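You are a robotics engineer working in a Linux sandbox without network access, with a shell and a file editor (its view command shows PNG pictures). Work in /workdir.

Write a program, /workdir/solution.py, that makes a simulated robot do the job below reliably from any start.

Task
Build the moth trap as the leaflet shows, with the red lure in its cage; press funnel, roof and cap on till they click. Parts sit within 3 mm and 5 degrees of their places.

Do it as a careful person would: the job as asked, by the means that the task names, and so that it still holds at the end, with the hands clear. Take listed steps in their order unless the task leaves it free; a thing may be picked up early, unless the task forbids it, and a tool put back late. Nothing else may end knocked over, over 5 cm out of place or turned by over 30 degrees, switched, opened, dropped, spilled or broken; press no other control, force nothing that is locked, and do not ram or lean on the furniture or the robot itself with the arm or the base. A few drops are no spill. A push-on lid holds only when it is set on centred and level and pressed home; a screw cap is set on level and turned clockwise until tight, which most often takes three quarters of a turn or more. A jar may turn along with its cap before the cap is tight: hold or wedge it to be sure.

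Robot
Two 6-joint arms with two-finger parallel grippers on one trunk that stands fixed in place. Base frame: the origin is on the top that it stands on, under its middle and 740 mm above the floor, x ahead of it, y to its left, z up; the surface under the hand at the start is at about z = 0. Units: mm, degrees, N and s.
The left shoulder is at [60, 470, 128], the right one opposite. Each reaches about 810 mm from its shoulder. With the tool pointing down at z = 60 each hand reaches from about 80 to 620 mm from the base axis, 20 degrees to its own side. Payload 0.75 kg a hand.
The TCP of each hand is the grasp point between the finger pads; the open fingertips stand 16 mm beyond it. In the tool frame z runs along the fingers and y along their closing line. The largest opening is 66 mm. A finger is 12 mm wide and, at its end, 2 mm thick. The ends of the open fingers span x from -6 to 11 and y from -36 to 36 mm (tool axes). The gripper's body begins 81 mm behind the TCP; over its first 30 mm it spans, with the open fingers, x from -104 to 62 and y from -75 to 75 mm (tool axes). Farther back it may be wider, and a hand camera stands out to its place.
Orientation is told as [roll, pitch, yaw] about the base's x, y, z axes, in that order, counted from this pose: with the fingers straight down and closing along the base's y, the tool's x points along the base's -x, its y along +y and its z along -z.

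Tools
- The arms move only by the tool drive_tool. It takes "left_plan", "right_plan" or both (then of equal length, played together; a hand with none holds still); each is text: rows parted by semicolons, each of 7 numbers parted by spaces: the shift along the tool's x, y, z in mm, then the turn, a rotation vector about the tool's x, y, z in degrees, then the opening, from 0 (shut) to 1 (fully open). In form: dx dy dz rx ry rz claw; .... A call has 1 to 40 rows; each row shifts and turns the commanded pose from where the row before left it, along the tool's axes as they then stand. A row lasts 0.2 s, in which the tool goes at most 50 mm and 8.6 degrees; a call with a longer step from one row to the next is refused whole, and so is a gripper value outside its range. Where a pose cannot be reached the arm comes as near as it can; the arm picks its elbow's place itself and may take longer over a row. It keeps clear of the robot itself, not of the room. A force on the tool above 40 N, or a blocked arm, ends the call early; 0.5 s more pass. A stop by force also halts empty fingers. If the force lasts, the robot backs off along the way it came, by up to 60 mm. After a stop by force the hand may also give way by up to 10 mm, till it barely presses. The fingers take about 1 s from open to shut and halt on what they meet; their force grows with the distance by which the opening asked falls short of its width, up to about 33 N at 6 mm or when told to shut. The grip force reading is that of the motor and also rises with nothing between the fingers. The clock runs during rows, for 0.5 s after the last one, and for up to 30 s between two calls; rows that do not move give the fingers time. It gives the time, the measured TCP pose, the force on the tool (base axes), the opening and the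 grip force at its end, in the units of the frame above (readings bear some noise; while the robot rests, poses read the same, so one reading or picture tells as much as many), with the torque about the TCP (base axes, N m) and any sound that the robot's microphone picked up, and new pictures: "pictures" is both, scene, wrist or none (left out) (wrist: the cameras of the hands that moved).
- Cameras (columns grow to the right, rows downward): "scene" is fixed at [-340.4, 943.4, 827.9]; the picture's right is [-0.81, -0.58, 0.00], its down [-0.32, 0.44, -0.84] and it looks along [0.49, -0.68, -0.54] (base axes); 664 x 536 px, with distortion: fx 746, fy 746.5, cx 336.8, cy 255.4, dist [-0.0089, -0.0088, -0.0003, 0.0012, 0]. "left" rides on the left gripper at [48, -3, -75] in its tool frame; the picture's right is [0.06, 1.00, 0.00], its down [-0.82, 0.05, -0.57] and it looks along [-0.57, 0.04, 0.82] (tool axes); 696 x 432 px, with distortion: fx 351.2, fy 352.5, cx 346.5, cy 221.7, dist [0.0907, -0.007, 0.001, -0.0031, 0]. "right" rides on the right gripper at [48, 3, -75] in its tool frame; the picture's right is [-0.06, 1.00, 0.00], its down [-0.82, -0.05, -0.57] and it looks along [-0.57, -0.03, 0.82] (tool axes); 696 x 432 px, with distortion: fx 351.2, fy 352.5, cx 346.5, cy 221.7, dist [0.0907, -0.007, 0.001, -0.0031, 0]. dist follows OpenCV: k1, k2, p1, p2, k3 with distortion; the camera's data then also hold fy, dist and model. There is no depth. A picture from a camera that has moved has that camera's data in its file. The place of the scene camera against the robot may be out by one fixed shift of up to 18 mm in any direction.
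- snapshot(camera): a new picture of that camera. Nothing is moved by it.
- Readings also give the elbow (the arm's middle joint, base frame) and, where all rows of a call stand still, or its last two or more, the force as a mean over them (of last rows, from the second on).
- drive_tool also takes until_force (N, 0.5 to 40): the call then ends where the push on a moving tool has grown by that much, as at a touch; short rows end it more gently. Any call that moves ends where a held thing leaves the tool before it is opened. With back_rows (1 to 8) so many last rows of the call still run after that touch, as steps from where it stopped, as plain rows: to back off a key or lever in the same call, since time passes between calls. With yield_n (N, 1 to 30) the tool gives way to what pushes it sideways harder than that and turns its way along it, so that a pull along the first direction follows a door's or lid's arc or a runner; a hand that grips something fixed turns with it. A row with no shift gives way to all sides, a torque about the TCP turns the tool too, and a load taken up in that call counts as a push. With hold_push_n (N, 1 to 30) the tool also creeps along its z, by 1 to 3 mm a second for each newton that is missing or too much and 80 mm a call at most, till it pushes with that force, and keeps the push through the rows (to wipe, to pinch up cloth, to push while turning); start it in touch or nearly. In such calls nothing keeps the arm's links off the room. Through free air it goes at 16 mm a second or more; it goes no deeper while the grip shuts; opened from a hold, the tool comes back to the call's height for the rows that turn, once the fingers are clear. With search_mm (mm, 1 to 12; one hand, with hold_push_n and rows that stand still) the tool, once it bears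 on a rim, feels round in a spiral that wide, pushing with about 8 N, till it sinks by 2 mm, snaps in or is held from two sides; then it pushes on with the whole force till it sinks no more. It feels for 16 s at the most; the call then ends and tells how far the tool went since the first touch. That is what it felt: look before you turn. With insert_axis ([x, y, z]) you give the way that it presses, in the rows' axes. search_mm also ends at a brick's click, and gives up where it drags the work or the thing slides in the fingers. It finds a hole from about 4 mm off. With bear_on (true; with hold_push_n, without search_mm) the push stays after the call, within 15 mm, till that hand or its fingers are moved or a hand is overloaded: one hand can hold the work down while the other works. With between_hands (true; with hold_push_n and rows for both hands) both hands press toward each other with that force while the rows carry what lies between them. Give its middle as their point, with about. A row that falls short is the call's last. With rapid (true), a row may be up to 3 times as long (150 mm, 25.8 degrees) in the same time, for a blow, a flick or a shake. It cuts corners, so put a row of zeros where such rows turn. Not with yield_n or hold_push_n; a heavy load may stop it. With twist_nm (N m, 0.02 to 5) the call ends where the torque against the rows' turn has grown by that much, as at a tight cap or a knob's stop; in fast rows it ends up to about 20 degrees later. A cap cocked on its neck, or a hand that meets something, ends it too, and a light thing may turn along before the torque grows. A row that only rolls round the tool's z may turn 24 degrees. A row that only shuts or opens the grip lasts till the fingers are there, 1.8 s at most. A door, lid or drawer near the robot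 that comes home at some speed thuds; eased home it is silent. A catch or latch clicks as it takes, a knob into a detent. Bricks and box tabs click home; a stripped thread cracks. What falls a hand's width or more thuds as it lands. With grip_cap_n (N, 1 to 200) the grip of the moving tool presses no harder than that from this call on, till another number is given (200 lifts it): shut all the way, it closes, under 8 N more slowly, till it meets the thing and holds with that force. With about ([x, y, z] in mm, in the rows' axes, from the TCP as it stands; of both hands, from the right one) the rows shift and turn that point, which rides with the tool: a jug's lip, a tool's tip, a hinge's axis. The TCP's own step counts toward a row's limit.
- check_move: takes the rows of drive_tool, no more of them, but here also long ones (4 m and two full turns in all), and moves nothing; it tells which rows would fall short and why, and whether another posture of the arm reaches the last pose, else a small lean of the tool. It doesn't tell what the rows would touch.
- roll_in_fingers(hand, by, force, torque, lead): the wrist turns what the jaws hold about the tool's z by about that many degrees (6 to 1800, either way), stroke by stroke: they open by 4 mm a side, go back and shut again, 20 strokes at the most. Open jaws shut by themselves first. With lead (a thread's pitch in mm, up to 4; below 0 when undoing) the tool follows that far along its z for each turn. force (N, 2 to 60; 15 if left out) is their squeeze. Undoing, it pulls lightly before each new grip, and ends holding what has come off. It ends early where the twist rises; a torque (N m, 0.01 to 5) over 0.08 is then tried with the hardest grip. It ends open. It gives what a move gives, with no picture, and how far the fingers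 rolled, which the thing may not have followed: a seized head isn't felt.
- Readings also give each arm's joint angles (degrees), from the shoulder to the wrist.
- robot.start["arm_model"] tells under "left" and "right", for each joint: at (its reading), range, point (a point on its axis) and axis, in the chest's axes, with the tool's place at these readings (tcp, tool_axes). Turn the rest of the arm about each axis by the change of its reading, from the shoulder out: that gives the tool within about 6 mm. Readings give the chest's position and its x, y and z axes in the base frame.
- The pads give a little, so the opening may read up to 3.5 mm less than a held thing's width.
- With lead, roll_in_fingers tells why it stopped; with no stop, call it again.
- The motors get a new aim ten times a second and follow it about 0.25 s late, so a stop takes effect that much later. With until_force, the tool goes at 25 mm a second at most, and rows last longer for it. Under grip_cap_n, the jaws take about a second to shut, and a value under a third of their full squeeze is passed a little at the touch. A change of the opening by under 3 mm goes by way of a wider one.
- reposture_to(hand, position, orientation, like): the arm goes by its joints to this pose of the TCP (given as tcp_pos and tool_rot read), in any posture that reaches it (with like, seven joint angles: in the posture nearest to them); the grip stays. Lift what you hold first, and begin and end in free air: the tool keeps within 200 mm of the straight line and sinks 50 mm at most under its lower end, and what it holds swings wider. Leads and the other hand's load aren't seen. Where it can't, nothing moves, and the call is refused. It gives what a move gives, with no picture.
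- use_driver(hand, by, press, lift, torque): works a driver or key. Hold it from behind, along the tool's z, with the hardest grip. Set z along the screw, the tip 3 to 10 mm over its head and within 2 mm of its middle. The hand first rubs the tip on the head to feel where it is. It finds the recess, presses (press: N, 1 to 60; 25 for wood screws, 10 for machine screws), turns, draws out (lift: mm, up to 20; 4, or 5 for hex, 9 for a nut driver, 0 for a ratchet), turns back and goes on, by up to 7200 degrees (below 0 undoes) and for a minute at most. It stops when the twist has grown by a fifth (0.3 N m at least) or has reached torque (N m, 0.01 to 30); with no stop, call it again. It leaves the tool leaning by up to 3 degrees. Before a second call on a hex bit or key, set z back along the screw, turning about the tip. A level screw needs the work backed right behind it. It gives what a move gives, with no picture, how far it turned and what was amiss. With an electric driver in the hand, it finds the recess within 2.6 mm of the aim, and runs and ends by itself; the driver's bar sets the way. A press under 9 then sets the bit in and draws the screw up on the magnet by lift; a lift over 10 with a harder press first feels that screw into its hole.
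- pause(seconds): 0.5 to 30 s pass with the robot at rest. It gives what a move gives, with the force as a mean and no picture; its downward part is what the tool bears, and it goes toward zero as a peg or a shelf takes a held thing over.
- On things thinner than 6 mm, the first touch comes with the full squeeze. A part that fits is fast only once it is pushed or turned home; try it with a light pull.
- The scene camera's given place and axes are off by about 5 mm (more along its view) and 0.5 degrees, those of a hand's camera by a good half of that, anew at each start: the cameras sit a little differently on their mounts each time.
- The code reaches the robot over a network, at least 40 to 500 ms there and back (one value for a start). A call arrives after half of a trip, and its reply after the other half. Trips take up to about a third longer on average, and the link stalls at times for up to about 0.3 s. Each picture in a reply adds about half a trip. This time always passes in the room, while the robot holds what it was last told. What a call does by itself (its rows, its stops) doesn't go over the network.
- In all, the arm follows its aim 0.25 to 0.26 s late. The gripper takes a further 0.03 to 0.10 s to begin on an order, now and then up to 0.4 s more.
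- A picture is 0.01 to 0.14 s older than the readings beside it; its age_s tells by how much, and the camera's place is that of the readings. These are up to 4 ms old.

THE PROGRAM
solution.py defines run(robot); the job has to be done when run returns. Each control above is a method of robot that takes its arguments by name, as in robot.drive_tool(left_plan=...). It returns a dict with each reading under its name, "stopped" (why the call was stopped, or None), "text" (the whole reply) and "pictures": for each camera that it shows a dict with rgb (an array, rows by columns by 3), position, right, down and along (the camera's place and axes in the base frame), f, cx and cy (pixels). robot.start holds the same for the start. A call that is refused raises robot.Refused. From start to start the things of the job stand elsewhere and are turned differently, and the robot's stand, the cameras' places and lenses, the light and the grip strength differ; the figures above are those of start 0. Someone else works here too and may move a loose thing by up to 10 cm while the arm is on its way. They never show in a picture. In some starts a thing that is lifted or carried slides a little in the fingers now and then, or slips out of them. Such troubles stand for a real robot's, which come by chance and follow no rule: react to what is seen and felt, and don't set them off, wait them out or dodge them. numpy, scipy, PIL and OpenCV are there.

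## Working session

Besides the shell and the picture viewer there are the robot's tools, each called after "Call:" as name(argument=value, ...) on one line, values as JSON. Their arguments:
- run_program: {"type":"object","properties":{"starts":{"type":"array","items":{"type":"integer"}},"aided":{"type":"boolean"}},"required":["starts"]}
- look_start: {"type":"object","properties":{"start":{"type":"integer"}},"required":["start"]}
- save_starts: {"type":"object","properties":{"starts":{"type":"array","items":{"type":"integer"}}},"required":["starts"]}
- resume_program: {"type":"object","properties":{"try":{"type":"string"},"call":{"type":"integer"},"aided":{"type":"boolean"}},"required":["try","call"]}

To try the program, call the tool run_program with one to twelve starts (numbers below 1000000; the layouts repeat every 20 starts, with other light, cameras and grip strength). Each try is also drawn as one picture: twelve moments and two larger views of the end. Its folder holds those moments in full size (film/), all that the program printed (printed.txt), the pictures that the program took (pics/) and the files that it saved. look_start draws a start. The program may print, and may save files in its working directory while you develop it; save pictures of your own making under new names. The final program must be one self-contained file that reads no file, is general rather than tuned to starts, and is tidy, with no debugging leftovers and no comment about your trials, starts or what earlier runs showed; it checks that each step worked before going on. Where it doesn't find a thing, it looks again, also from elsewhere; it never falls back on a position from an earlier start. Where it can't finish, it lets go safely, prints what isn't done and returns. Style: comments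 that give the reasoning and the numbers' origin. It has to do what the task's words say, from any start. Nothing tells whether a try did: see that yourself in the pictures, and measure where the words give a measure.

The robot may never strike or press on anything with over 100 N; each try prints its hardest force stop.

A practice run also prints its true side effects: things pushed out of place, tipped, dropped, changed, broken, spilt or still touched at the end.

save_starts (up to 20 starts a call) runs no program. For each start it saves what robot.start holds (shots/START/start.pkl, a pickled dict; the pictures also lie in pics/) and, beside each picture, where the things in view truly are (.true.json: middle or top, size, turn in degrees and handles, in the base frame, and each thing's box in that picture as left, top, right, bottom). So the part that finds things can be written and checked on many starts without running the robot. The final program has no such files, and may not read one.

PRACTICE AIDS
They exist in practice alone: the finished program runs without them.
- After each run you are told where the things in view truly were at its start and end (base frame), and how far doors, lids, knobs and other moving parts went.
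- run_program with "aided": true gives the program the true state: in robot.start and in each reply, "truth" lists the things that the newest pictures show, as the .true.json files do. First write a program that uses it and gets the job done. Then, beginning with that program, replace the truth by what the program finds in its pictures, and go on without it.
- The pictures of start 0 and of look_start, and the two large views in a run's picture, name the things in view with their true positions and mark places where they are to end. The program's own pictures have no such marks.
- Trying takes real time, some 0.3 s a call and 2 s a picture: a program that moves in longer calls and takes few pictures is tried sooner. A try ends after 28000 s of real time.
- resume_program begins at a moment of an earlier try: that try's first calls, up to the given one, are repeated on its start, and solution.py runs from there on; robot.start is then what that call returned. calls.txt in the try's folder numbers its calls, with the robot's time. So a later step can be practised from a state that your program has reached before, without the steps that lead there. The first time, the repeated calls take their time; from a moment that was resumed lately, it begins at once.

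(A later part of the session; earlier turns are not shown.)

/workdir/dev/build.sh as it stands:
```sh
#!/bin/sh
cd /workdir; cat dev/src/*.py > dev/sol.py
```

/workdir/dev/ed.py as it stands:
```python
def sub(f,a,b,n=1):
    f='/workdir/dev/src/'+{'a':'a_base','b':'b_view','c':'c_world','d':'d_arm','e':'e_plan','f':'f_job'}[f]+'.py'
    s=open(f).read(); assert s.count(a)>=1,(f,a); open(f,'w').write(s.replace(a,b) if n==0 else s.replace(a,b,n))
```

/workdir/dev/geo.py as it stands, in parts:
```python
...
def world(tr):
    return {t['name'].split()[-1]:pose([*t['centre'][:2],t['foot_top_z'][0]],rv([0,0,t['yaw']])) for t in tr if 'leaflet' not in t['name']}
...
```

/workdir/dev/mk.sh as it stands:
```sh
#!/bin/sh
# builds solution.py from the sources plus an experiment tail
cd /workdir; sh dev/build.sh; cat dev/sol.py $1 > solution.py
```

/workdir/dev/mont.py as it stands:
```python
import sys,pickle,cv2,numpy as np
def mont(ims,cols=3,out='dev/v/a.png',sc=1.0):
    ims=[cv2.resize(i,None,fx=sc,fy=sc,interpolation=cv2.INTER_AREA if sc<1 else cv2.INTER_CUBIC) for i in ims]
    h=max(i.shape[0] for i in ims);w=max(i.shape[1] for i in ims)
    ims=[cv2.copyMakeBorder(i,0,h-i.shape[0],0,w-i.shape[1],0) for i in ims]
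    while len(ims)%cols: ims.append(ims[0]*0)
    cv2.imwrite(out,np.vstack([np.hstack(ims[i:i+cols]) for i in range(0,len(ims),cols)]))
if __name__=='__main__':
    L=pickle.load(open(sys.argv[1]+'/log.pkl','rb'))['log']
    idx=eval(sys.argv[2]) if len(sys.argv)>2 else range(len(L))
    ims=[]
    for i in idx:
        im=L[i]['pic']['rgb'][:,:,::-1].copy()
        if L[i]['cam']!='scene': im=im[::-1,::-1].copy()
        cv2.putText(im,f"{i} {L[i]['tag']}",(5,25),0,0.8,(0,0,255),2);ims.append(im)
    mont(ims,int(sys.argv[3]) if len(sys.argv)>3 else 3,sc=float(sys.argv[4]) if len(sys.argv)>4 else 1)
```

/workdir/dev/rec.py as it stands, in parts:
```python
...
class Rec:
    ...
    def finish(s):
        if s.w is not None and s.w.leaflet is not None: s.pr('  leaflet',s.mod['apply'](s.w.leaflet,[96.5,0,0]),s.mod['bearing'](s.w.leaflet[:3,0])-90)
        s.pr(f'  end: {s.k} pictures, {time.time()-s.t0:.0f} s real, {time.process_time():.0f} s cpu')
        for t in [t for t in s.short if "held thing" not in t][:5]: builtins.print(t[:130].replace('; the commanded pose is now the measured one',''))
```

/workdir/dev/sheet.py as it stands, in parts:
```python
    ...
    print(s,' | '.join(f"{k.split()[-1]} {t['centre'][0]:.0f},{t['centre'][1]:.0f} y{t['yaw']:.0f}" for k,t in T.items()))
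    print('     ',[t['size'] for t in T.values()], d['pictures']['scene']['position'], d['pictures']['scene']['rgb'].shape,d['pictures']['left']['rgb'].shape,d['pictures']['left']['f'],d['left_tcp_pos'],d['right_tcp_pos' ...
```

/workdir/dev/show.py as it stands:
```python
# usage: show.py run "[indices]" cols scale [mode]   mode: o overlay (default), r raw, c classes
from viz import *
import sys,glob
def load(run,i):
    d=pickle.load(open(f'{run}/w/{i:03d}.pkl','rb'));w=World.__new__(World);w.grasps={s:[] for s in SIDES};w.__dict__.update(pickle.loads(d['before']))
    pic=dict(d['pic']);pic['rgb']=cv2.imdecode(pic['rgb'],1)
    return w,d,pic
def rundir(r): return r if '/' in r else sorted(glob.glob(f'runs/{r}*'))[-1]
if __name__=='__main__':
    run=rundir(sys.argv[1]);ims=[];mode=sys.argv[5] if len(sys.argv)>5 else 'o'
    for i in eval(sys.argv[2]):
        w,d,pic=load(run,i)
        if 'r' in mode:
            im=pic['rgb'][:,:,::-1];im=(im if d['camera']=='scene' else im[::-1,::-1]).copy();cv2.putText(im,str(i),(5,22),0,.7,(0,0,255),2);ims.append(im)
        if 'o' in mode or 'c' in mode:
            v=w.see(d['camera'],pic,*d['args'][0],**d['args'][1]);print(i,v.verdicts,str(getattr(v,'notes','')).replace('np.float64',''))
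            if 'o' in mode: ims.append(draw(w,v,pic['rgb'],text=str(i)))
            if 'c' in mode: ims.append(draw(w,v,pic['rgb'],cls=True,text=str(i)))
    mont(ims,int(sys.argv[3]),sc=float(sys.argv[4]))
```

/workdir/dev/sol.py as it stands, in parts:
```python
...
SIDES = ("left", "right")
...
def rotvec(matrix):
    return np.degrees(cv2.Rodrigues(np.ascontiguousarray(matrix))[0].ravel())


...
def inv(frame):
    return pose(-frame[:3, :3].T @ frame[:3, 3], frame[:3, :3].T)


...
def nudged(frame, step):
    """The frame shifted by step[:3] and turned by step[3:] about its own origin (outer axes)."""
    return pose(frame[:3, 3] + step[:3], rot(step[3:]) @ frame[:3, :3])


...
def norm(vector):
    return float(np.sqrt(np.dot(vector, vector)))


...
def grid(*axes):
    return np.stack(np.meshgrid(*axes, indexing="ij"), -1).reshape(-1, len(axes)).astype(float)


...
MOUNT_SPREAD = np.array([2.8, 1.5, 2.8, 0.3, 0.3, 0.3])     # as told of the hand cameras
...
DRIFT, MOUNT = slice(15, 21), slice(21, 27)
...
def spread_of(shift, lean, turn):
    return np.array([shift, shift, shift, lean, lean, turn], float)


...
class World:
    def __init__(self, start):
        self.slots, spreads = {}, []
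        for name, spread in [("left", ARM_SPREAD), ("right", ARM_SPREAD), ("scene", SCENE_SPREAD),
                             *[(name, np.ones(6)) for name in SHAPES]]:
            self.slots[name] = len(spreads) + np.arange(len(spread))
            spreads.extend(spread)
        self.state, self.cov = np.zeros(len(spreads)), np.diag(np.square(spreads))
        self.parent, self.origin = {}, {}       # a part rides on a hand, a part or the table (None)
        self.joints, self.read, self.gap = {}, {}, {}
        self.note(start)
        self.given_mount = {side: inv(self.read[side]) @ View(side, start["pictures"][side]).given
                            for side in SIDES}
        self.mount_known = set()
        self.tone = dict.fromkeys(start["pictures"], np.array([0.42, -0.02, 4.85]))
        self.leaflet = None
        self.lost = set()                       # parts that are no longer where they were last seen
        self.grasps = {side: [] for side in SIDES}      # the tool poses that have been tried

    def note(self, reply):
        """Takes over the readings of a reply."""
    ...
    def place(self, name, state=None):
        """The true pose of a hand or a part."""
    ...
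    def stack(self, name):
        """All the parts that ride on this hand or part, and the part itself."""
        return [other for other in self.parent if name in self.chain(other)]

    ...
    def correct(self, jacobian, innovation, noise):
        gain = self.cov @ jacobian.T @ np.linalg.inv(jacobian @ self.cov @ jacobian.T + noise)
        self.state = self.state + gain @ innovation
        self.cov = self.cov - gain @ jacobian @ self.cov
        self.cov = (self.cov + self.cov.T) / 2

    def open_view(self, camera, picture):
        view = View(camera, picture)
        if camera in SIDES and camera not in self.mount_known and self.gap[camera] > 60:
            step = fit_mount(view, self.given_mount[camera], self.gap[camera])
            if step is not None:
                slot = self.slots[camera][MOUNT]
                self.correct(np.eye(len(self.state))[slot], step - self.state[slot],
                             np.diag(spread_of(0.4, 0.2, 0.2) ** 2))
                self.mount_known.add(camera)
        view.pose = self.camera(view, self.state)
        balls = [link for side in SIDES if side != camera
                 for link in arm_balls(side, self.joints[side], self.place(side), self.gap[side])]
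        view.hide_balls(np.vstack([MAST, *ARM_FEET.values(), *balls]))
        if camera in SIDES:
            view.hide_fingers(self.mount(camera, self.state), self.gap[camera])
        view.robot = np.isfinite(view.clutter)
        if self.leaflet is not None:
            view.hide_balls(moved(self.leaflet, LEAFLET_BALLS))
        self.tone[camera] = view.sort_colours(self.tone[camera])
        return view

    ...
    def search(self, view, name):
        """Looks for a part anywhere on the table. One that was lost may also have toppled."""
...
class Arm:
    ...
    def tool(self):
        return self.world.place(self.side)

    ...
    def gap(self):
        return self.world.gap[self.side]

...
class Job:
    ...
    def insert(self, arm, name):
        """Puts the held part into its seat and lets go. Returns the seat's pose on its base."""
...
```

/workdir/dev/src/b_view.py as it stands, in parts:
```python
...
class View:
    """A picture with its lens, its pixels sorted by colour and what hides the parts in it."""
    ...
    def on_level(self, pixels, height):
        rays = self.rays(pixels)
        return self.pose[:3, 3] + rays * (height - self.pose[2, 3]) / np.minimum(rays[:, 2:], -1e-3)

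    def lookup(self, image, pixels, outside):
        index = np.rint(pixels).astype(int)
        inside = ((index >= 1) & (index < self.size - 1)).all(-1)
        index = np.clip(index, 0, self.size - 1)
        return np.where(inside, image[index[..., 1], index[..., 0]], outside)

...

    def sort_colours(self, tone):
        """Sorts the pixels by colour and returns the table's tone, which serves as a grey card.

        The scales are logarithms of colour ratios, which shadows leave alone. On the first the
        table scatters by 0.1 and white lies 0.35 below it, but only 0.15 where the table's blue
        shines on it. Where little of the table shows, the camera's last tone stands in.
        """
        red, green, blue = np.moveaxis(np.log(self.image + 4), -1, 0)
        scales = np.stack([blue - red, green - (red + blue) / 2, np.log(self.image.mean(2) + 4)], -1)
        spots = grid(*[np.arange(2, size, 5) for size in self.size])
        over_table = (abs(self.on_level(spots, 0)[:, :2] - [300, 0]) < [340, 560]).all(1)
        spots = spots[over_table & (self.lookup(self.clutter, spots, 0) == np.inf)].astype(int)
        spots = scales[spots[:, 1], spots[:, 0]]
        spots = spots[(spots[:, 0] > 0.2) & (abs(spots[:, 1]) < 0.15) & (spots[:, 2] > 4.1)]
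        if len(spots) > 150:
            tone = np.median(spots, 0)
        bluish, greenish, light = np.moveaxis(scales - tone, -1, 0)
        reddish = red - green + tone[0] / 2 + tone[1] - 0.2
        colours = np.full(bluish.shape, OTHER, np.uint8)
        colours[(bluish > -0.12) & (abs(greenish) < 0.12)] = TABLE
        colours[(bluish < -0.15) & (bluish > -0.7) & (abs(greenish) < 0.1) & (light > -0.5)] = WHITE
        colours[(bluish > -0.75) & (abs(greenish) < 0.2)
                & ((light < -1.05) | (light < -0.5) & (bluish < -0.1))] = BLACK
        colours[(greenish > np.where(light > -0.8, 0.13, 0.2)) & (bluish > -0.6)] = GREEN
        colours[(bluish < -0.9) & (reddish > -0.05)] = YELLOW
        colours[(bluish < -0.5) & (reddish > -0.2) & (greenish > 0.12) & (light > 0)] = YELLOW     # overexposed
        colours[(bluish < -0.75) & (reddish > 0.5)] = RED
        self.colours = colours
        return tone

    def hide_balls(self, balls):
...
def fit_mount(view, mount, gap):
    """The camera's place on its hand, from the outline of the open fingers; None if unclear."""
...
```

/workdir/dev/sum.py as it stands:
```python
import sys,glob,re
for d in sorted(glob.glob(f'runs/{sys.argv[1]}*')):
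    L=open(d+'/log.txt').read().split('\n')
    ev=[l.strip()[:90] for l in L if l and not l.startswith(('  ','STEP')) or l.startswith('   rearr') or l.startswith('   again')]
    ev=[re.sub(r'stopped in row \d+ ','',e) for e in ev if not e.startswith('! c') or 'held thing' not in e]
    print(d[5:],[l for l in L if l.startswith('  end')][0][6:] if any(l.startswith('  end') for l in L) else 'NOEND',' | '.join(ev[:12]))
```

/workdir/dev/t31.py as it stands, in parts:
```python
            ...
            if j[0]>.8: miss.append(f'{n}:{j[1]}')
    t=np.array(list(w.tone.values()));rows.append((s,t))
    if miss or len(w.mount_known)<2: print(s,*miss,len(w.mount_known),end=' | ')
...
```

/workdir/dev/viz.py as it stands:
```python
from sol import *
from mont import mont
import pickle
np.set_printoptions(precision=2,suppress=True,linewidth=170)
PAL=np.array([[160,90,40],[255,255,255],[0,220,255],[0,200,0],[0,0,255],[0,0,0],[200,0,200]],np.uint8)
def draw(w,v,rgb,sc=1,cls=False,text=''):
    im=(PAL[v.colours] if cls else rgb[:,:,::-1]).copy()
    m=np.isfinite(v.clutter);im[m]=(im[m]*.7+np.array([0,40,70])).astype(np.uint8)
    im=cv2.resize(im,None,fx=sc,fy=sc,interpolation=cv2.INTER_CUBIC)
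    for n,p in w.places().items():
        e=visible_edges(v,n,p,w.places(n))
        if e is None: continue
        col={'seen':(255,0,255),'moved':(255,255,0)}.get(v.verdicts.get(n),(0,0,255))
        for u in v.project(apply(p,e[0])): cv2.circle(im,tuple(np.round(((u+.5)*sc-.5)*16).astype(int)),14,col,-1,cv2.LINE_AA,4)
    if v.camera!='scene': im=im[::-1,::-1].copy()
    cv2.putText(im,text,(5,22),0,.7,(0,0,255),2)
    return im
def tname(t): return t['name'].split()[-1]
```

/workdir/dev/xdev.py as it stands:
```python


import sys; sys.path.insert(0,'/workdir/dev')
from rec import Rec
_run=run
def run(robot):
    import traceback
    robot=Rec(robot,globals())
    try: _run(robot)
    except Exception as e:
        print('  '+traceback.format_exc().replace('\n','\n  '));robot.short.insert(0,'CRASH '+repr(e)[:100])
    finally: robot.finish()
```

```bash
cd /workdir/dev; python - <<'EOF'
from ed import sub
old=open('src/b_view.py').read()
a=old.index('    def sort_colours(self, tone):'); b=old.index('        reddish = red - green')
sub('b', old[a:b], '''    def sort_colours(self, tones):
        """Sorts the pixels by colour, with the table as a grey card. tones lists how this camera has
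        shown the table so far; where little of it shows, the last tone stands in.

        The scales are logarithms of colour ratios, which shadows leave alone. On the first the
        table scatters by 0.1 and white lies 0.35 below it, but only 0.15 where the table's blue
        shines on it.
        """
        red, green, blue = np.moveaxis(np.log(self.image + 4), -1, 0)
        scales = np.stack([blue - red, green - (red + blue) / 2, np.log(self.image.mean(2) + 4)], -1)
        spots = grid(*[np.arange(2, size, 5) for size in self.size])
        over_table = (abs(self.on_level(spots, 0)[:, :2] - [300, 0]) < [340, 560]).all(1)
        spots = spots[over_table & (self.lookup(self.clutter, spots, 0) == np.inf)].astype(int)
        spots = scales[spots[:, 1], spots[:, 0]]
        if not tones:       # whatever the colour cast, the table is the bluest large thing
            tones.append(np.median(spots[spots[:, 0] > np.percentile(spots[:, 0], 92) - 0.15], 0))
        spots = spots[(abs(spots - tones[0]) < [0.18, 0.12, 0.8]).all(1)]
        if len(spots) > 150:
            tones.append(np.median(spots, 0))
        tone = tones[-1]
        bluish, greenish, light = np.moveaxis(scales - tone, -1, 0)
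''')
sub('b','''        self.colours = colours
        return tone
''','''        self.colours = colours
''')
sub('c','''        self.tone = dict.fromkeys(start["pictures"], np.array([0.42, -0.02, 4.85]))
''','''        self.tones = {camera: [] for camera in start["pictures"]}
''')
sub('c','''        self.tone[camera] = view.sort_colours(self.tone[camera])
''','''        view.sort_colours(self.tones[camera])
''')
s=open('show.py').read()
s=s.replace("    pic=dict(d['pic'])","    if not hasattr(w,'tones'): w.tones={c:[t] for c,t in w.tone.items()}\n    pic=dict(d['pic'])");open('show.py','w').write(s)
s=open('t31.py').read().replace("list(w.tone.values())","[t[-1] for t in w.tones.values()]");open('t31.py','w').write(s)
EOF
cd /workdir; sh dev/build.sh; export OMP_NUM_THREADS=1; cat > dev/t34.py <<'EOF'
from viz import *
for s in (8,15,17,18,318,330,334,337,338,370,375):
    st=pickle.load(open(f'shots/{s}/start.pkl','rb'));w=World(st)
    for c in SIDES:
        v=View(c,st['pictures'][c])
        if fit_mount(v,w.given_mount[c],w.gap[c]) is None:
            R=[(d,fit_mount(v,nudged(w.given_mount[c],np.r_[d,0,0,0]),w.gap[c])) for d in np.array([[4,0,0],[-4,0,0],[0,0,4],[0,0,-4],[3,0,3],[-3,0,-3],[0,3,0],[0,-3,0]])]
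            print(s,c,[(d.tolist(),(d+r[:3]).round(1).tolist()) for d,r in R if r is not None][:4])
EOF
python dev/t34.py;  python dev/t31.py "[*range(20),*range(300,380)]" | cut -c1-900
```

```text
8 left []
15 left [([-4, 0, 0], [-4.9, -0.2, -1.3]), ([0, 0, -4], [-4.9, -0.2, -1.3]), ([-3, 0, -3], [-4.9, -0.2, -1.3]), ([0, 3, 0], [-4.8, -0.1, -1.3])]
17 left [([0, 3, 0], [-1.6, 1.8, 3.0])]
18 left []
318 left [([-3, 0, -3], [5.6, -2.4, -5.2])]
330 left [([0, 3, 0], [1.2, 1.3, 0.2])]
334 right [([0, 3, 0], [-6.7, 4.0, 9.4])]
337 left [([-4, 0, 0], [-1.0, -3.9, -4.1]), ([0, 3, 0], [-0.9, -3.8, -4.1])]
338 left [([4, 0, 0], [3.1, -1.0, -0.4]), ([3, 0, 3], [3.1, -1.0, -0.4])]
338 right [([-4, 0, 0], [-6.8, 1.3, 0.5]), ([-3, 0, -3], [-6.8, 1.2, 0.5])]
370 left [([-4, 0, 0], [-1.8, -0.8, 1.8]), ([0, 0, 4], [-1.8, -0.8, 1.8]), ([-3, 0, -3], [-1.8, -0.8, 1.8]), ([0, 3, 0], [-1.8, -0.7, 1.8])]
375 right [([-4, 0, 0], [-7.1, 1.6, 7.1]), ([0, 0, -4], [-7.1, 1.6, 7.1]), ([-3, 0, -3], [-7.1, 1.6, 7.1])]
1 cage:WRONG155 2 | 3 pot:scene cap:scene 2 | 5 pot:scene 2 | 6 cage:scene 2 | 8 1 | 15 lure:scene 1 | 17 lure:scene 1 | 18 1 | 19 cage:scene 2 | 306 cage:scene 2 | 307 cage:scene 2 | 309 lure:scene 2 | 310 cage:scene 2 | 312 cage:scene 2 | 315 lure:scene 2 | 317 lure:scene 2 | 318 pot:scene 1 | 323 pot:scene 2 | 326 cage:scene 2 | 327 cap:left cage:scene 2 | 330 1 | 334 1 | 337 1 | 338 cage:scene 0 | 339 cage:scene 2 | 348 cage:scene 2 | 357 pot:scene 2 | 361 pot:scene 2 | 366 cage:scene 2 | 367 cage:scene 2 | 368 pot:WRONG62 cap:scene 2 | 370 1 | 375 1 | 376 lure:scene 2 | 377 cage:WRONG265 2 | 378 cage:scene 2 | 
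bright [(335, 5.32), (336, 5.18), (302, 5.17), (372, 5.16), (308, 5.15)]
dark [(312, 4.6), (331, 4.6), (13, 4.64), (330, 4.65), (365, 4.65)]
least blue [(334, 0.16), (329, 0.17), (328, 0.21), (376, 0.22), (337, 0.22)]
most blue [(376, 0.85), (13, 0.55), (362, 0.53), (3, 0.52), (330, 0.52)]
green [(376, 0.06), (3, 0.02), (362, 0.01), (346, 0.01), (366, 0.01)]
magenta [(315, 0.06), (337, 0.06), (0, 0.05), (9, 0.05), (313, 0.05)]
```

```bash
cd /workdir/dev; python - <<'EOF'
from ed import sub
sub('b','''def fit_mount(view, mount, gap):
    """The camera's place on its hand, from the outline of the open fingers; None if unclear."""''','''def fit_mount(view, mount, gap, step):
    """The camera's step off its given mount, from a guess and the open fingers' outline; None if unclear."""''')
sub('b','''    step, stiffness = np.zeros(6), np.diag(1 / MOUNT_SPREAD ** 2)
''','''    stiffness = np.diag(1 / MOUNT_SPREAD ** 2)
''')
sub('b','''        step += np.linalg.solve(weighted @ jacobian + stiffness, weighted @ miss - stiffness @ step)
    return step if''','''        step = step + np.linalg.solve(weighted @ jacobian + stiffness, weighted @ miss - stiffness @ step)
    return step if''')
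sub('c','''        if camera in SIDES and camera not in self.mount_known and self.gap[camera] > 60:
            step = fit_mount(view, self.given_mount[camera], self.gap[camera])
            if step is not None:
                slot = self.slots[camera][MOUNT]
                self.correct(np.eye(len(self.state))[slot], step - self.state[slot],
                             np.diag(spread_of(0.4, 0.2, 0.2) ** 2))
                self.mount_known.add(camera)
''','''        if camera in SIDES and camera not in self.mount_known and self.gap[camera] > 60:
            self.measure_mount(view)
''')
sub('c','''    def open_view(self, camera, picture):''','''    def measure_mount(self, view):
        side, shifts = view.camera, 1.5 * np.diag(MOUNT_SPREAD)[:3]
        for guess in (np.zeros(6), *shifts, *-shifts):
            step = fit_mount(view, self.given_mount[side], self.gap[side], guess)
            if step is not None:
                slot = self.slots[side][MOUNT]
                self.correct(np.eye(len(self.state))[slot], step - self.state[slot],
                             np.diag(spread_of(0.4, 0.2, 0.2) ** 2))
                self.mount_known.add(side)
                return

    def open_view(self, camera, picture):''')
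EOF
cd /workdir; sh dev/mk.sh dev/xdev.py; export OMP_NUM_THREADS=1; python dev/t31.py "[8,15,17,18,318,330,334,337,338,370,375]" | head -1
```

```text
8 1 | 15 lure:scene 2 | 17 lure:scene 2 | 18 1 | 318 pot:scene 2 | 330 1 | 338 cage:scene 2 | 
```

Call:
run_program(starts=[62], aided=true)

```text
start 62: the program ran to its end; ended at 495 s after 223 calls; force stops 0; side effects: none; picture: runs/033_start62/film.png
truly, at the start (base frame, mm): trap pot middle [421.0, 92.0, 53.0], turned 33.0 degrees; lure cage middle [413.0, -73.0, 27.0], turned -41.0 degrees; moth lure middle [296.0, 67.0, 11.0], turned 29.0 degrees; trap funnel middle [327.0, 373.0, 44.0], turned 115.0 degrees; trap roof middle [199.0, -170.0, 20.0], turned -24.0 degrees; trap cap middle [232.0, 114.0, 13.0], turned 112.0 degrees; trap leaflet middle [633.0, 366.0, 133.0], turned -92.0 degrees
truly, at the end (base frame, mm): trap pot middle [168.0, 2.0, 53.0], turned 21.0 degrees; trap funnel middle [168.0, 2.0, 141.0], turned 63.0 degrees; trap roof middle [168.0, 2.0, 195.0], turned -27.0 degrees; trap cap middle [168.0, 2.0, 220.0], turned 146.0 degrees
[c223] The trap is built.
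```

Call:
run_program(starts=[376,334,329,335,312,331,338,375,377,368,318,336], aided=true)

```text
start 376: the program ran to its end; ended at 512 s after 220 calls; force stops 0; side effects: none; picture: runs/034_start376/film.png
truly, at the start (base frame, mm): trap pot middle [408.0, 75.0, 53.0], turned -97.0 degrees; lure cage middle [225.0, 118.0, 27.0], turned -87.0 degrees; moth lure middle [263.0, 52.0, 11.0], turned 91.0 degrees; trap funnel middle [300.0, 386.0, 44.0], turned 143.0 degrees; trap roof middle [302.0, -245.0, 20.0], turned -55.0 degrees; trap cap middle [472.0, -143.0, 13.0], turned -73.0 degrees; trap leaflet middle [650.0, 323.0, 133.0], turned -87.0 degrees
truly, at the end (base frame, mm): trap pot middle [183.0, -56.0, 53.0], turned -129.0 degrees; trap funnel middle [183.0, -56.0, 141.0], turned 81.0 degrees; trap roof middle [183.0, -56.0, 195.0], turned -9.0 degrees; trap cap middle [183.0, -56.0, 220.0], turned -38.0 degrees
[c220] The trap is built.

start 334: the program ran to its end; ended at 700 s after 334 calls; force stops 0; side effects: none; picture: runs/034_start334/film.png
truly, at the start (base frame, mm): trap pot middle [213.0, -8.0, 53.0], turned -167.0 degrees; lure cage middle [207.0, 105.0, 27.0], turned -20.0 degrees; moth lure middle [430.0, 189.0, 11.0], turned -90.0 degrees; trap funnel middle [254.0, 293.0, 44.0], turned -69.0 degrees; trap roof middle [412.0, -234.0, 20.0], turned 135.0 degrees; trap cap middle [392.0, -77.0, 13.0], turned 143.0 degrees; trap leaflet middle [559.0, 378.0, 133.0], turned -87.0 degrees
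truly, at the end (base frame, mm): trap pot middle [180.0, -119.0, 53.0], turned -166.0 degrees; trap funnel middle [180.0, -119.0, 141.0], turned -107.0 degrees; trap roof middle [180.0, -119.0, 195.0], turned 163.0 degrees; trap cap middle [180.0, -119.0, 220.0], turned 159.0 degrees; trap leaflet middle [559.0, 378.0, 133.0], turned -87.0 degrees
[c38] Trouble: the funnel slipped out of the fingers.
[c54] Trouble: the funnel slipped out of the fingers.
[c154] Trouble: the cage slipped out of the fingers.
[c334] The trap is built.

start 329: the program ran to its end; ended at 534 s after 235 calls; force stops 0; side effects: none; picture: runs/034_start329/film.png
truly, at the start (base frame, mm): trap pot middle [405.0, 82.0, 53.0], turned -109.0 degrees; lure cage middle [175.0, -187.0, 27.0], turned 36.0 degrees; moth lure middle [272.0, 33.0, 11.0], turned -96.0 degrees; trap funnel middle [296.0, 339.0, 44.0], turned 2.0 degrees; trap roof middle [466.0, -220.0, 20.0], turned -77.0 degrees; trap cap middle [379.0, -47.0, 13.0], turned 101.0 degrees; trap leaflet middle [609.0, 317.0, 133.0], turned -88.0 degrees
truly, at the end (base frame, mm): trap pot middle [162.0, 21.0, 53.0], turned -154.0 degrees; trap funnel middle [162.0, 21.0, 141.0], turned -46.0 degrees; trap roof middle [162.0, 21.0, 195.0], turned -46.0 degrees; trap cap middle [162.0, 21.0, 220.0], turned 90.0 degrees
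[c235] The trap is built.

start 335: the program ran to its end; ended at 426 s after 230 calls; force stops 0; side effects: none; picture: runs/034_start335/film.png
truly, at the start (base frame, mm): trap pot middle [190.0, 52.0, 53.0], turned 102.0 degrees; lure cage middle [376.0, 24.0, 27.0], turned 104.0 degrees; moth lure middle [211.0, 195.0, 11.0], turned -57.0 degrees; trap funnel middle [334.0, 350.0, 44.0], turned 50.0 degrees; trap roof middle [239.0, -159.0, 20.0], turned -127.0 degrees; trap cap middle [412.0, 92.0, 13.0], turned 134.0 degrees; trap leaflet middle [560.0, 327.0, 133.0], turned -89.0 degrees
truly, at the end (base frame, mm): trap pot middle [191.0, 49.0, 53.0], turned 101.0 degrees; trap funnel middle [191.0, 49.0, 141.0], turned -4.0 degrees; trap roof middle [191.0, 49.0, 195.0], turned -95.0 degrees; trap cap middle [191.0, 49.0, 220.0], turned 97.0 degrees; trap leaflet middle [560.0, 327.0, 133.0], turned -89.0 degrees
[c72] Trouble: the roof slipped out of the fingers.
[c90] Trouble: the roof slipped out of the fingers.
[c230] The trap is built.

start 312: the program ran to its end; ended at 483 s after 223 calls; force stops 0; side effects: none; picture: runs/034_start312/film.png
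truly, at the start (base frame, mm): trap pot middle [368.0, 396.0, 53.0], turned -60.0 degrees; lure cage middle [265.0, 201.0, 27.0], turned 148.0 degrees; moth lure middle [275.0, -13.0, 11.0], turned 49.0 degrees; trap funnel middle [81.0, 248.0, 44.0], turned 109.0 degrees; trap roof middle [484.0, -55.0, 20.0], turned 123.0 degrees; trap cap middle [180.0, 106.0, 13.0], turned 174.0 degrees; trap leaflet middle [600.0, 392.0, 133.0], turned -91.0 degrees
truly, at the end (base frame, mm): trap pot middle [367.0, 395.0, 53.0], turned -60.0 degrees; trap funnel middle [367.0, 395.0, 141.0], turned -163.0 degrees; trap roof middle [367.0, 395.0, 195.0], turned -163.0 degrees; trap cap middle [367.0, 395.0, 220.0], turned -124.0 degrees
[c223] The trap is built.

start 331: the program ran to its end; ended at 424 s after 203 calls; force stops 0; side effects: none; picture: runs/034_start331/film.png
truly, at the start (base frame, mm): trap pot middle [204.0, 45.0, 53.0], turned 180.0 degrees; lure cage middle [287.0, -85.0, 27.0], turned -91.0 degrees; moth lure middle [162.0, 188.0, 11.0], turned -169.0 degrees; trap funnel middle [175.0, 284.0, 44.0], turned 85.0 degrees; trap roof middle [161.0, -214.0, 20.0], turned -166.0 degrees; trap cap middle [403.0, 11.0, 13.0], turned -79.0 degrees; trap leaflet middle [551.0, 287.0, 133.0], turned -93.0 degrees
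truly, at the end (base frame, mm): trap pot middle [205.0, 47.0, 53.0], turned 179.0 degrees; trap funnel middle [205.0, 47.0, 141.0], turned 66.0 degrees; trap roof middle [205.0, 47.0, 195.0], turned -114.0 degrees; trap cap middle [205.0, 47.0, 220.0], turned -66.0 degrees; trap leaflet middle [551.0, 287.0, 133.0], turned -93.0 degrees
[c203] The trap is built.

start 338: the program ran to its end; ended at 414 s after 184 calls; force stops 0; side effects: none; picture: runs/034_start338/film.png
truly, at the start (base frame, mm): trap pot middle [286.0, 30.0, 53.0], turned 7.0 degrees; lure cage middle [96.0, 273.0, 27.0], turned -82.0 degrees; moth lure middle [126.0, 348.0, 11.0], turned 72.0 degrees; trap funnel middle [308.0, 298.0, 44.0], turned -150.0 degrees; trap roof middle [260.0, -232.0, 20.0], turned -40.0 degrees; trap cap middle [227.0, 158.0, 13.0], turned 31.0 degrees; trap leaflet middle [553.0, 322.0, 133.0], turned -91.0 degrees
truly, at the end (base frame, mm): trap pot middle [285.0, 27.0, 53.0], turned 6.0 degrees; lure cage middle [285.0, 26.0, 202.0], turned 7.0 degrees; trap funnel middle [285.0, 27.0, 141.0], turned -166.0 degrees; trap roof middle [285.0, 27.0, 195.0], turned 14.0 degrees; trap cap middle [285.0, 27.0, 220.0], turned 44.0 degrees; trap leaflet middle [553.0, 322.0, 133.0], turned -91.0 degrees
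[c184] The trap is built.

start 375: the program ran to its end; ended at 370 s after 205 calls; force stops 0; side effects: none; picture: runs/034_start375/film.png
truly, at the start (base frame, mm): trap pot middle [190.0, 51.0, 53.0], turned 102.0 degrees; lure cage middle [376.0, 24.0, 27.0], turned 104.0 degrees; moth lure middle [211.0, 195.0, 11.0], turned -57.0 degrees; trap funnel middle [334.0, 350.0, 44.0], turned 50.0 degrees; trap roof middle [239.0, -159.0, 20.0], turned -127.0 degrees; trap cap middle [412.0, 92.0, 13.0], turned 134.0 degrees; trap leaflet middle [561.0, 327.0, 133.0], turned -89.0 degrees
truly, at the end (base frame, mm): trap pot middle [191.0, 50.0, 53.0], turned 101.0 degrees; trap funnel middle [191.0, 50.0, 141.0], turned 3.0 degrees; trap roof middle [191.0, 50.0, 195.0], turned -87.0 degrees; trap cap middle [191.0, 50.0, 220.0], turned 96.0 degrees; trap leaflet middle [561.0, 327.0, 133.0], turned -89.0 degrees
[c205] The trap is built.

start 377: the program ran to its end; ended at 423 s after 199 calls; force stops 0; side effects: none; picture: runs/034_start377/film.png
truly, at the start (base frame, mm): trap pot middle [149.0, 60.0, 53.0], turned -176.0 degrees; lure cage middle [271.0, -23.0, 27.0], turned 166.0 degrees; moth lure middle [255.0, 254.0, 11.0], turned 103.0 degrees; trap funnel middle [139.0, 253.0, 44.0], turned 116.0 degrees; trap roof middle [41.0, -272.0, 20.0], turned -138.0 degrees; trap cap middle [241.0, -94.0, 13.0], turned 70.0 degrees; trap leaflet middle [395.0, 308.0, 133.0], turned -94.0 degrees
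truly, at the end (base frame, mm): trap pot middle [150.0, 62.0, 53.0], turned -177.0 degrees; trap funnel middle [150.0, 62.0, 141.0], turned 129.0 degrees; trap roof middle [150.0, 62.0, 195.0], turned 129.0 degrees; trap cap middle [150.0, 62.0, 220.0], turned 110.0 degrees; trap leaflet middle [395.0, 308.0, 133.0], turned -94.0 degrees
[c199] The trap is built.

start 368: the program ran to its end; ended at 483 s after 229 calls; force stops 0; side effects: none; picture: runs/034_start368/film.png
truly, at the start (base frame, mm): trap pot middle [157.0, 47.0, 53.0], turned 106.0 degrees; lure cage middle [111.0, -193.0, 27.0], turned 136.0 degrees; moth lure middle [386.0, 93.0, 11.0], turned -18.0 degrees; trap funnel middle [219.0, 245.0, 44.0], turned -69.0 degrees; trap roof middle [303.0, -225.0, 20.0], turned -103.0 degrees; trap cap middle [286.0, 22.0, 13.0], turned 99.0 degrees; trap leaflet middle [546.0, 188.0, 133.0], turned -86.0 degrees
truly, at the end (base frame, mm): trap pot middle [157.0, 45.0, 53.0], turned 107.0 degrees; trap funnel middle [157.0, 45.0, 141.0], turned -85.0 degrees; trap roof middle [157.0, 45.0, 195.0], turned -85.0 degrees; trap cap middle [157.0, 45.0, 220.0], turned 40.0 degrees
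[c75] Trouble: the roof slipped out of the fingers.
[c229] The trap is built.

start 318: the program ran to its end; ended at 456 s after 219 calls; force stops 0; side effects: none; picture: runs/034_start318/film.png
truly, at the start (base frame, mm): trap pot middle [286.0, 30.0, 53.0], turned 7.0 degrees; lure cage middle [96.0, 273.0, 27.0], turned -82.0 degrees; moth lure middle [126.0, 348.0, 11.0], turned 72.0 degrees; trap funnel middle [308.0, 298.0, 44.0], turned -150.0 degrees; trap roof middle [260.0, -232.0, 20.0], turned -40.0 degrees; trap cap middle [227.0, 158.0, 13.0], turned 31.0 degrees; trap leaflet middle [553.0, 322.0, 133.0], turned -91.0 degrees
truly, at the end (base frame, mm): trap pot middle [285.0, 29.0, 53.0], turned 7.0 degrees; trap funnel middle [285.0, 29.0, 141.0], turned -173.0 degrees; trap roof middle [285.0, 29.0, 195.0], turned 7.0 degrees; trap cap middle [285.0, 29.0, 220.0], turned 56.0 degrees; trap leaflet middle [553.0, 322.0, 133.0], turned -91.0 degrees
[c68] Trouble: the roof slipped out of the fingers.
[c219] The trap is built.

start 336: the program ran to its end; ended at 457 s after 230 calls; force stops 0; side effects: none; picture: runs/034_start336/film.png
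truly, at the start (base frame, mm): trap pot middle [408.0, 75.0, 53.0], turned -97.0 degrees; lure cage middle [225.0, 118.0, 27.0], turned -87.0 degrees; moth lure middle [263.0, 52.0, 11.0], turned 91.0 degrees; trap funnel middle [300.0, 386.0, 44.0], turned 143.0 degrees; trap roof middle [302.0, -245.0, 20.0], turned -55.0 degrees; trap cap middle [472.0, -143.0, 13.0], turned -73.0 degrees
truly, at the end (base frame, mm): trap pot middle [179.0, -53.0, 53.0], turned -116.0 degrees; trap funnel middle [179.0, -53.0, 141.0], turned 74.0 degrees; trap roof middle [179.0, -53.0, 195.0], turned -16.0 degrees; trap cap middle [179.0, -53.0, 220.0], turned -30.0 degrees
[c230] The trap is built.
```

```bash
cd /workdir; python dev/sum.py 034 | cut -c1-330; grep -h "red " runs/034*/log.txt | awk '{print $2}' | tr '\n' ' '; echo; grep -h "seated" runs/034*/log.txt | awk '{print $2}' | sort | uniq -c; grep -c "pop" runs/034*/log.txt | tr '\n' ' '; cat runs/034*/moves.txt | python -c "
import sys,re,numpy as np
F=np.array([[float(x) for x in re.search(r'F \[([^\]]*)\]',l).group(1).split()] for l in sys.stdin]);print('force',np.percentile(np.linalg.norm(F,axis=1),[50,95,99,100]))"
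```

```text
034_start312  73 pictures, 729 s real, 58 s cpu The trap is built.
034_start318  67 pictures, 733 s real, 68 s cpu Trouble: the roof slipped out of the fingers. | The trap is built.
034_start329  72 pictures, 808 s real, 87 s cpu rearrange pot 15.7 8.4 [160.  20.  -0.] [0. 0. 1.] | The trap is built.
034_start331  61 pictures, 676 s real, 68 s cpu The trap is built.
034_start334  111 pictures, 1056 s real, 166 s cpu Trouble: the funnel slipped out of the fingers. | Trouble: the funnel slipped out of the fingers. | Trouble: the cage slipped out of the fingers. | rearrange cage inf 0.2 [200. 200.  -0.] [0. 0. 1.] | rearrange cage inf 0.4 [260. 200.  -0.] [0. 0. 1.] | rearrange cage inf 6.1 [2
034_start335  71 pictures, 703 s real, 65 s cpu Trouble: the roof slipped out of the fingers. | Trouble: the roof slipped out of the fingers. | The trap is built.
034_start336  72 pictures, 739 s real, 78 s cpu rearrange pot 13.5 5.4 [180. -60.  -0.] [0. 0. 1.] | The trap is built.
034_start338  62 pictures, 637 s real, 63 s cpu The trap is built.
034_start368  70 pictures, 776 s real, 84 s cpu Trouble: the roof slipped out of the fingers. | The trap is built.
034_start375  63 pictures, 615 s real, 56 s cpu The trap is built.
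034_start376  70 pictures, 757 s real, 77 s cpu rearrange pot 13.8 5.8 [180. -60.  -0.] [0. 0. 1.] | The trap is built.
034_start377  59 pictures, 676 s real, 72 s cpu The trap is built.
0.46 0.34 0.21 0.44 0.43 0.35 0.44 0.46 0.43 0.46 0.43 0.43 
     48 seen
runs/034_start312/log.txt:0 runs/034_start318/log.txt:0 runs/034_start329/log.txt:0 runs/034_start331/log.txt:0 runs/034_start334/log.txt:0 runs/034_start335/log.txt:0 runs/034_start336/log.txt:0 runs/034_start338/log.txt:0 runs/034_start368/log.txt:0 runs/034_start375/log.txt:0 runs/034_start376/log.txt:0 runs/034_start377/log.txt:0 force [ 2.47184142  6.7509234   9.61059164 17.06223901]
```

View /workdir/runs/034_start334/film.png

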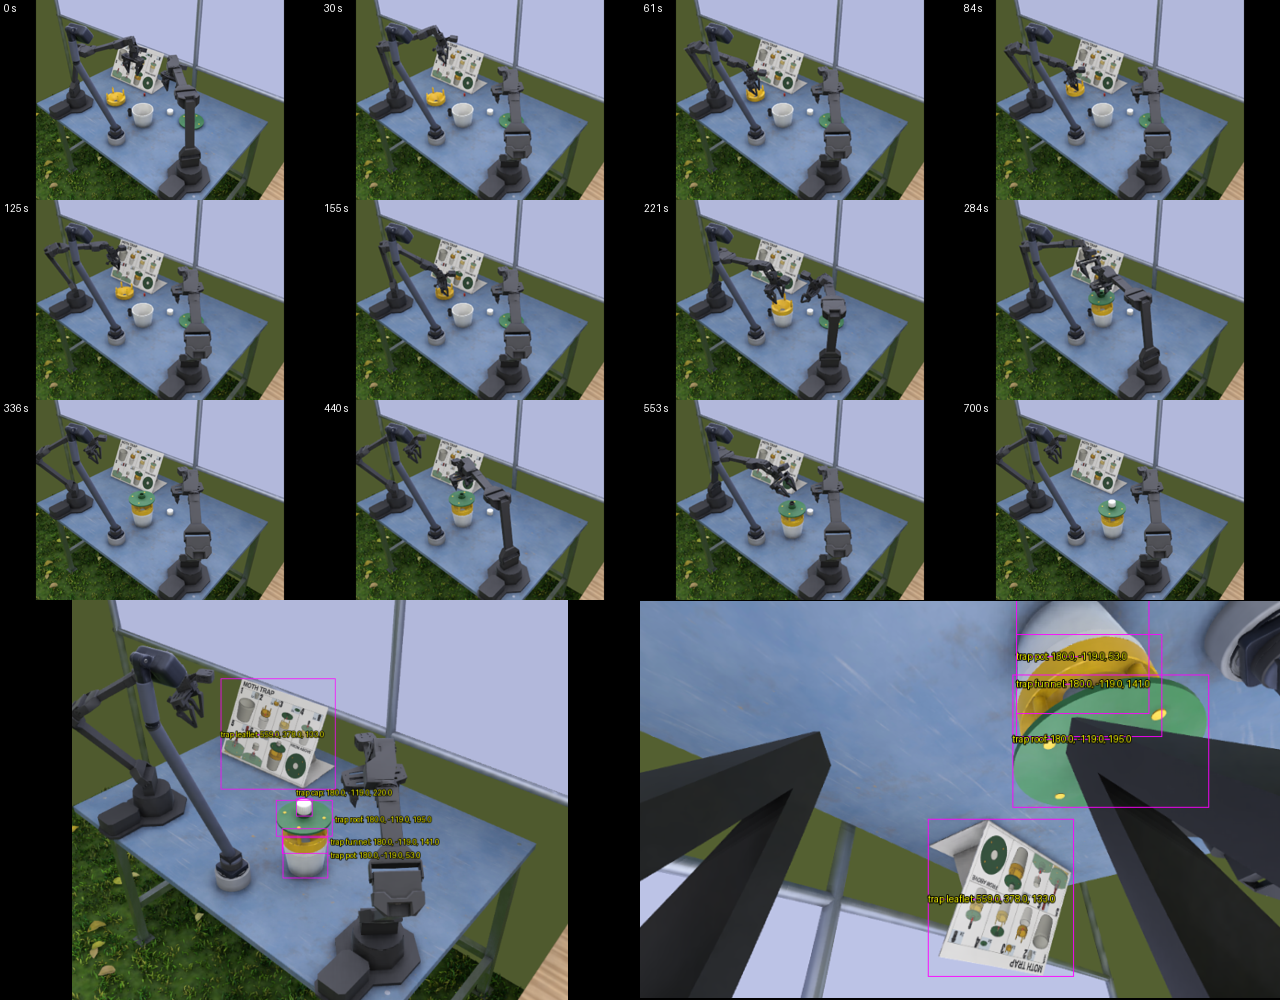

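```bash
cd /workdir; cat > dev/xdrop.py <<'EOF'


# practice only: lets every part fall once on its way to the trap, to exercise the recovery
import sys; sys.path.insert(0,'/workdir/dev')
from rec import Rec
_run=run
DROP={'funnel','roof','cage','lure','cap'}
_play=Arm.play
def play(self,aims):
    if self.held in DROP and len(aims)>9 and self.claw==0:
        name=self.held;DROP.discard(name)
        k=int(RNG.uniform(.35,1)*min(len(aims),38))
        batch=[self.aim,*aims[:k+1]];steps=[inv(a)@b for a,b in zip(batch,batch[1:])]
        op=min((self.gap+16)/66,1)
        plan="; ".join(" ".join(f"{v:.3f}" for v in [*s[:3,3],*rotvec(s[:3,:3]),0 if i<k-2 else op]) for i,s in enumerate(steps))
        self.reply=self.robot.drive_tool(**{self.side+'_plan':plan});self.world.note(self.reply);self.aim=self.world.read[self.side]
        print('DROP',name,k,len(aims),self.tool[:3,3].round(),'pot',self.world.place('pot')[:2,3].round())
        _play(self,[self.aim]*3)
        if self.gap>1.5: _play(self,[self.aim]*4)
        print('DROP failed');return _play(self,aims[k:])
    _play(self,aims)
Arm.play=play
def run(robot):
    import traceback
    global RNG
    RNG=np.random.default_rng(int(abs(robot.start['left_tcp_pos'][0])*10)+int(robot.start['pictures']['scene']['rgb'].sum()))
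    robot=Rec(robot,globals())
    try: _run(robot)
    except Exception as e:
        print('  '+traceback.format_exc().replace('\n','\n  '));robot.short.insert(0,'CRASH '+repr(e)[:100])
    finally:
        robot.short=[t for t in robot.short if 'slipped' not in t and 'DROP' not in t and ' None thud' not in t][-3:];robot.finish()
EOF
sh dev/mk.sh dev/xdrop.py
```

```text
(no output)
```

Call:
run_program(starts=[63,64], aided=true)

```text
start 63: the program ran to its end; ended at 1606 s after 446 calls; force stops 0; side effects: trap funnel was dropped, not set down; trap roof was dropped, not set down; picture: runs/035_start63/film.png
truly, at the start (base frame, mm): trap pot middle [103.0, 143.0, 53.0], turned -11.0 degrees; lure cage middle [377.0, 104.0, 27.0], turned 26.0 degrees; moth lure middle [351.0, -56.0, 11.0], turned -100.0 degrees; trap funnel middle [323.0, 358.0, 44.0], turned -77.0 degrees; trap roof middle [393.0, -280.0, 20.0], turned 132.0 degrees; trap cap middle [278.0, 2.0, 13.0], turned -3.0 degrees
truly, at the end (base frame, mm): trap pot middle [104.0, 142.0, 53.0], turned -12.0 degrees; lure cage middle [377.0, 104.0, 27.0], turned 26.0 degrees; trap funnel middle [104.0, 142.0, 141.0], turned -112.0 degrees; trap roof middle [365.0, -48.0, 26.0], turned 132.0 degrees; trap cap middle [280.0, 12.0, 13.0], turned 16.0 degrees
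[c444] Trouble: the lure is nowhere to be seen.
[c446] Not fitted: roof, cage, lure, cap

start 64: the program ran to its end; ended at 1217 s after 314 calls; force stops 0; side effects: none; picture: runs/035_start64/film.png
truly, at the start (base frame, mm): trap pot middle [159.0, 134.0, 53.0], turned 8.0 degrees; lure cage middle [221.0, -49.0, 27.0], turned -54.0 degrees; moth lure middle [376.0, 37.0, 11.0], turned -32.0 degrees; trap funnel middle [237.0, 340.0, 44.0], turned 120.0 degrees; trap roof middle [310.0, -203.0, 20.0], turned 144.0 degrees; trap cap middle [309.0, 172.0, 13.0], turned -166.0 degrees; trap leaflet middle [551.0, 349.0, 133.0], turned -88.0 degrees
truly, at the end (base frame, mm): trap pot middle [151.0, 125.0, 53.0], turned 7.0 degrees; lure cage middle [221.0, -49.0, 27.0], turned -54.0 degrees; moth lure middle [376.0, 37.0, 11.0], turned -32.0 degrees; trap funnel middle [246.0, 220.0, 72.0], turned 121.0 degrees; trap roof middle [310.0, -203.0, 20.0], turned 144.0 degrees; trap cap middle [309.0, 172.0, 13.0], turned -166.0 degrees; trap leaflet middle [551.0, 349.0, 133.0], turned -88.0 degrees
[c313] Trouble: the funnel is nowhere to be seen.
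[c314] Not fitted: funnel, roof, cage, lure, cap
```

```bash
cd /workdir; export OMP_NUM_THREADS=1; for s in 63 64; do grep -A7 "DROP" runs/035_start$s/log.txt | grep -v settle | cut -c1-140; done; ls runs/035_start63/film | tail -3; python - <<'EOF'
import sys;sys.path.insert(0,'dev')
from mont import mont
import cv2,glob
mont([cv2.imread(sorted(glob.glob(f'runs/035_start{s}/film/*'))[11]) for s in (63,64)],2,sc=1)
EOF
```

```text
DROP funnel 14 27 [264. 231. 200.] pot [105. 144.]
Trouble: the funnel slipped out of the fingers.
  #19 c44 t81 left funnel:s(2,-1,-0) roof:s(0,-5,-0) cap:s(2,-4,-0) cage:s(2,-3,-1) lure:s(1,-4,-0)
STEP funnel
   plan funnel (0.4, 'left', 20, 0, 66.0)
  #20 c47 t90 left funnel:s(3,-1,-0) cage:s(2,-3,-1)
  #21 c49 t92 left funnel:s(3,-1,-0) cage:s(2,-3,-1)
--
DROP roof 23 45 [322. -12. 256.] pot [106. 141.]
Trouble: the roof slipped out of the fingers.
  #34 c94 t168 right cage:s(2,-3,-1)
  #35 c96 t174 scene pot:s(1,-1,-0) funnel:s(1,-1,-0) cap:m(0,-3,-0) cage:s(2,-3,-1) lure:g
  #36 c98 t182 left roof:m(-0,-6,-6) cap:s(-0,-2,-0) cage:s(1,-3,-1)
  #37 c100 t190 scene pot:s(-0,-1,-0) funnel:s(-0,-1,-0) cap:s(-0,-2,-0) cage:s(1,-3,-1)
  #38 c102 t197 right roof:m(1,-1,-6) cap:s(1,-2,-0) cage:s(1,-2,-1)
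  #39 c104 t201 right roof:m(3,-0,-6) cap:s(1,-2,-0) cage:s(1,-3,-1)
DROP funnel 15 22 [161. 145. 206.] pot [157. 134.]
Trouble: the funnel slipped out of the fingers.
  #16 c35 t100 left pot:m(-2,-0,-0) roof:s(-1,-1,-0) cage:s(-1,-1,-1) lure:s(-1,-0,-0)
  #17 c37 t106 scene pot:s(-1,-0,-0) roof:s(-1,-1,-0) cap:s(-1,-0,-0) cage:s(-1,-1,-1) lure:s(-1,-0,-0)
  #18 c39 t110 left pot:s(-1,-1,-0) roof:s(-1,-1,-0) cap:g(-1,-0,-0) cage:s(-1,-1,-1) lure:s(-1,-0,-0)
  #19 c41 t116 left pot:s(-1,-1,-0) roof:s(-1,-1,-0) cap:g(-1,-0,-0) cage:s(-1,-1,-1) lure:s(-1,-0,-0)
  #20 c43 t122 left pot:s(-1,-1,-0) cap:s(-1,-0,-0) lure:s(-1,-0,-0)
  #21 c45 t129 left pot:s(-1,-0,-0) roof:s(-1,-1,-0) cap:s(-1,-0,-0) cage:s(-1,-1,-1)
09_1130s.png
10_1325s.png
11_1606s.png
```

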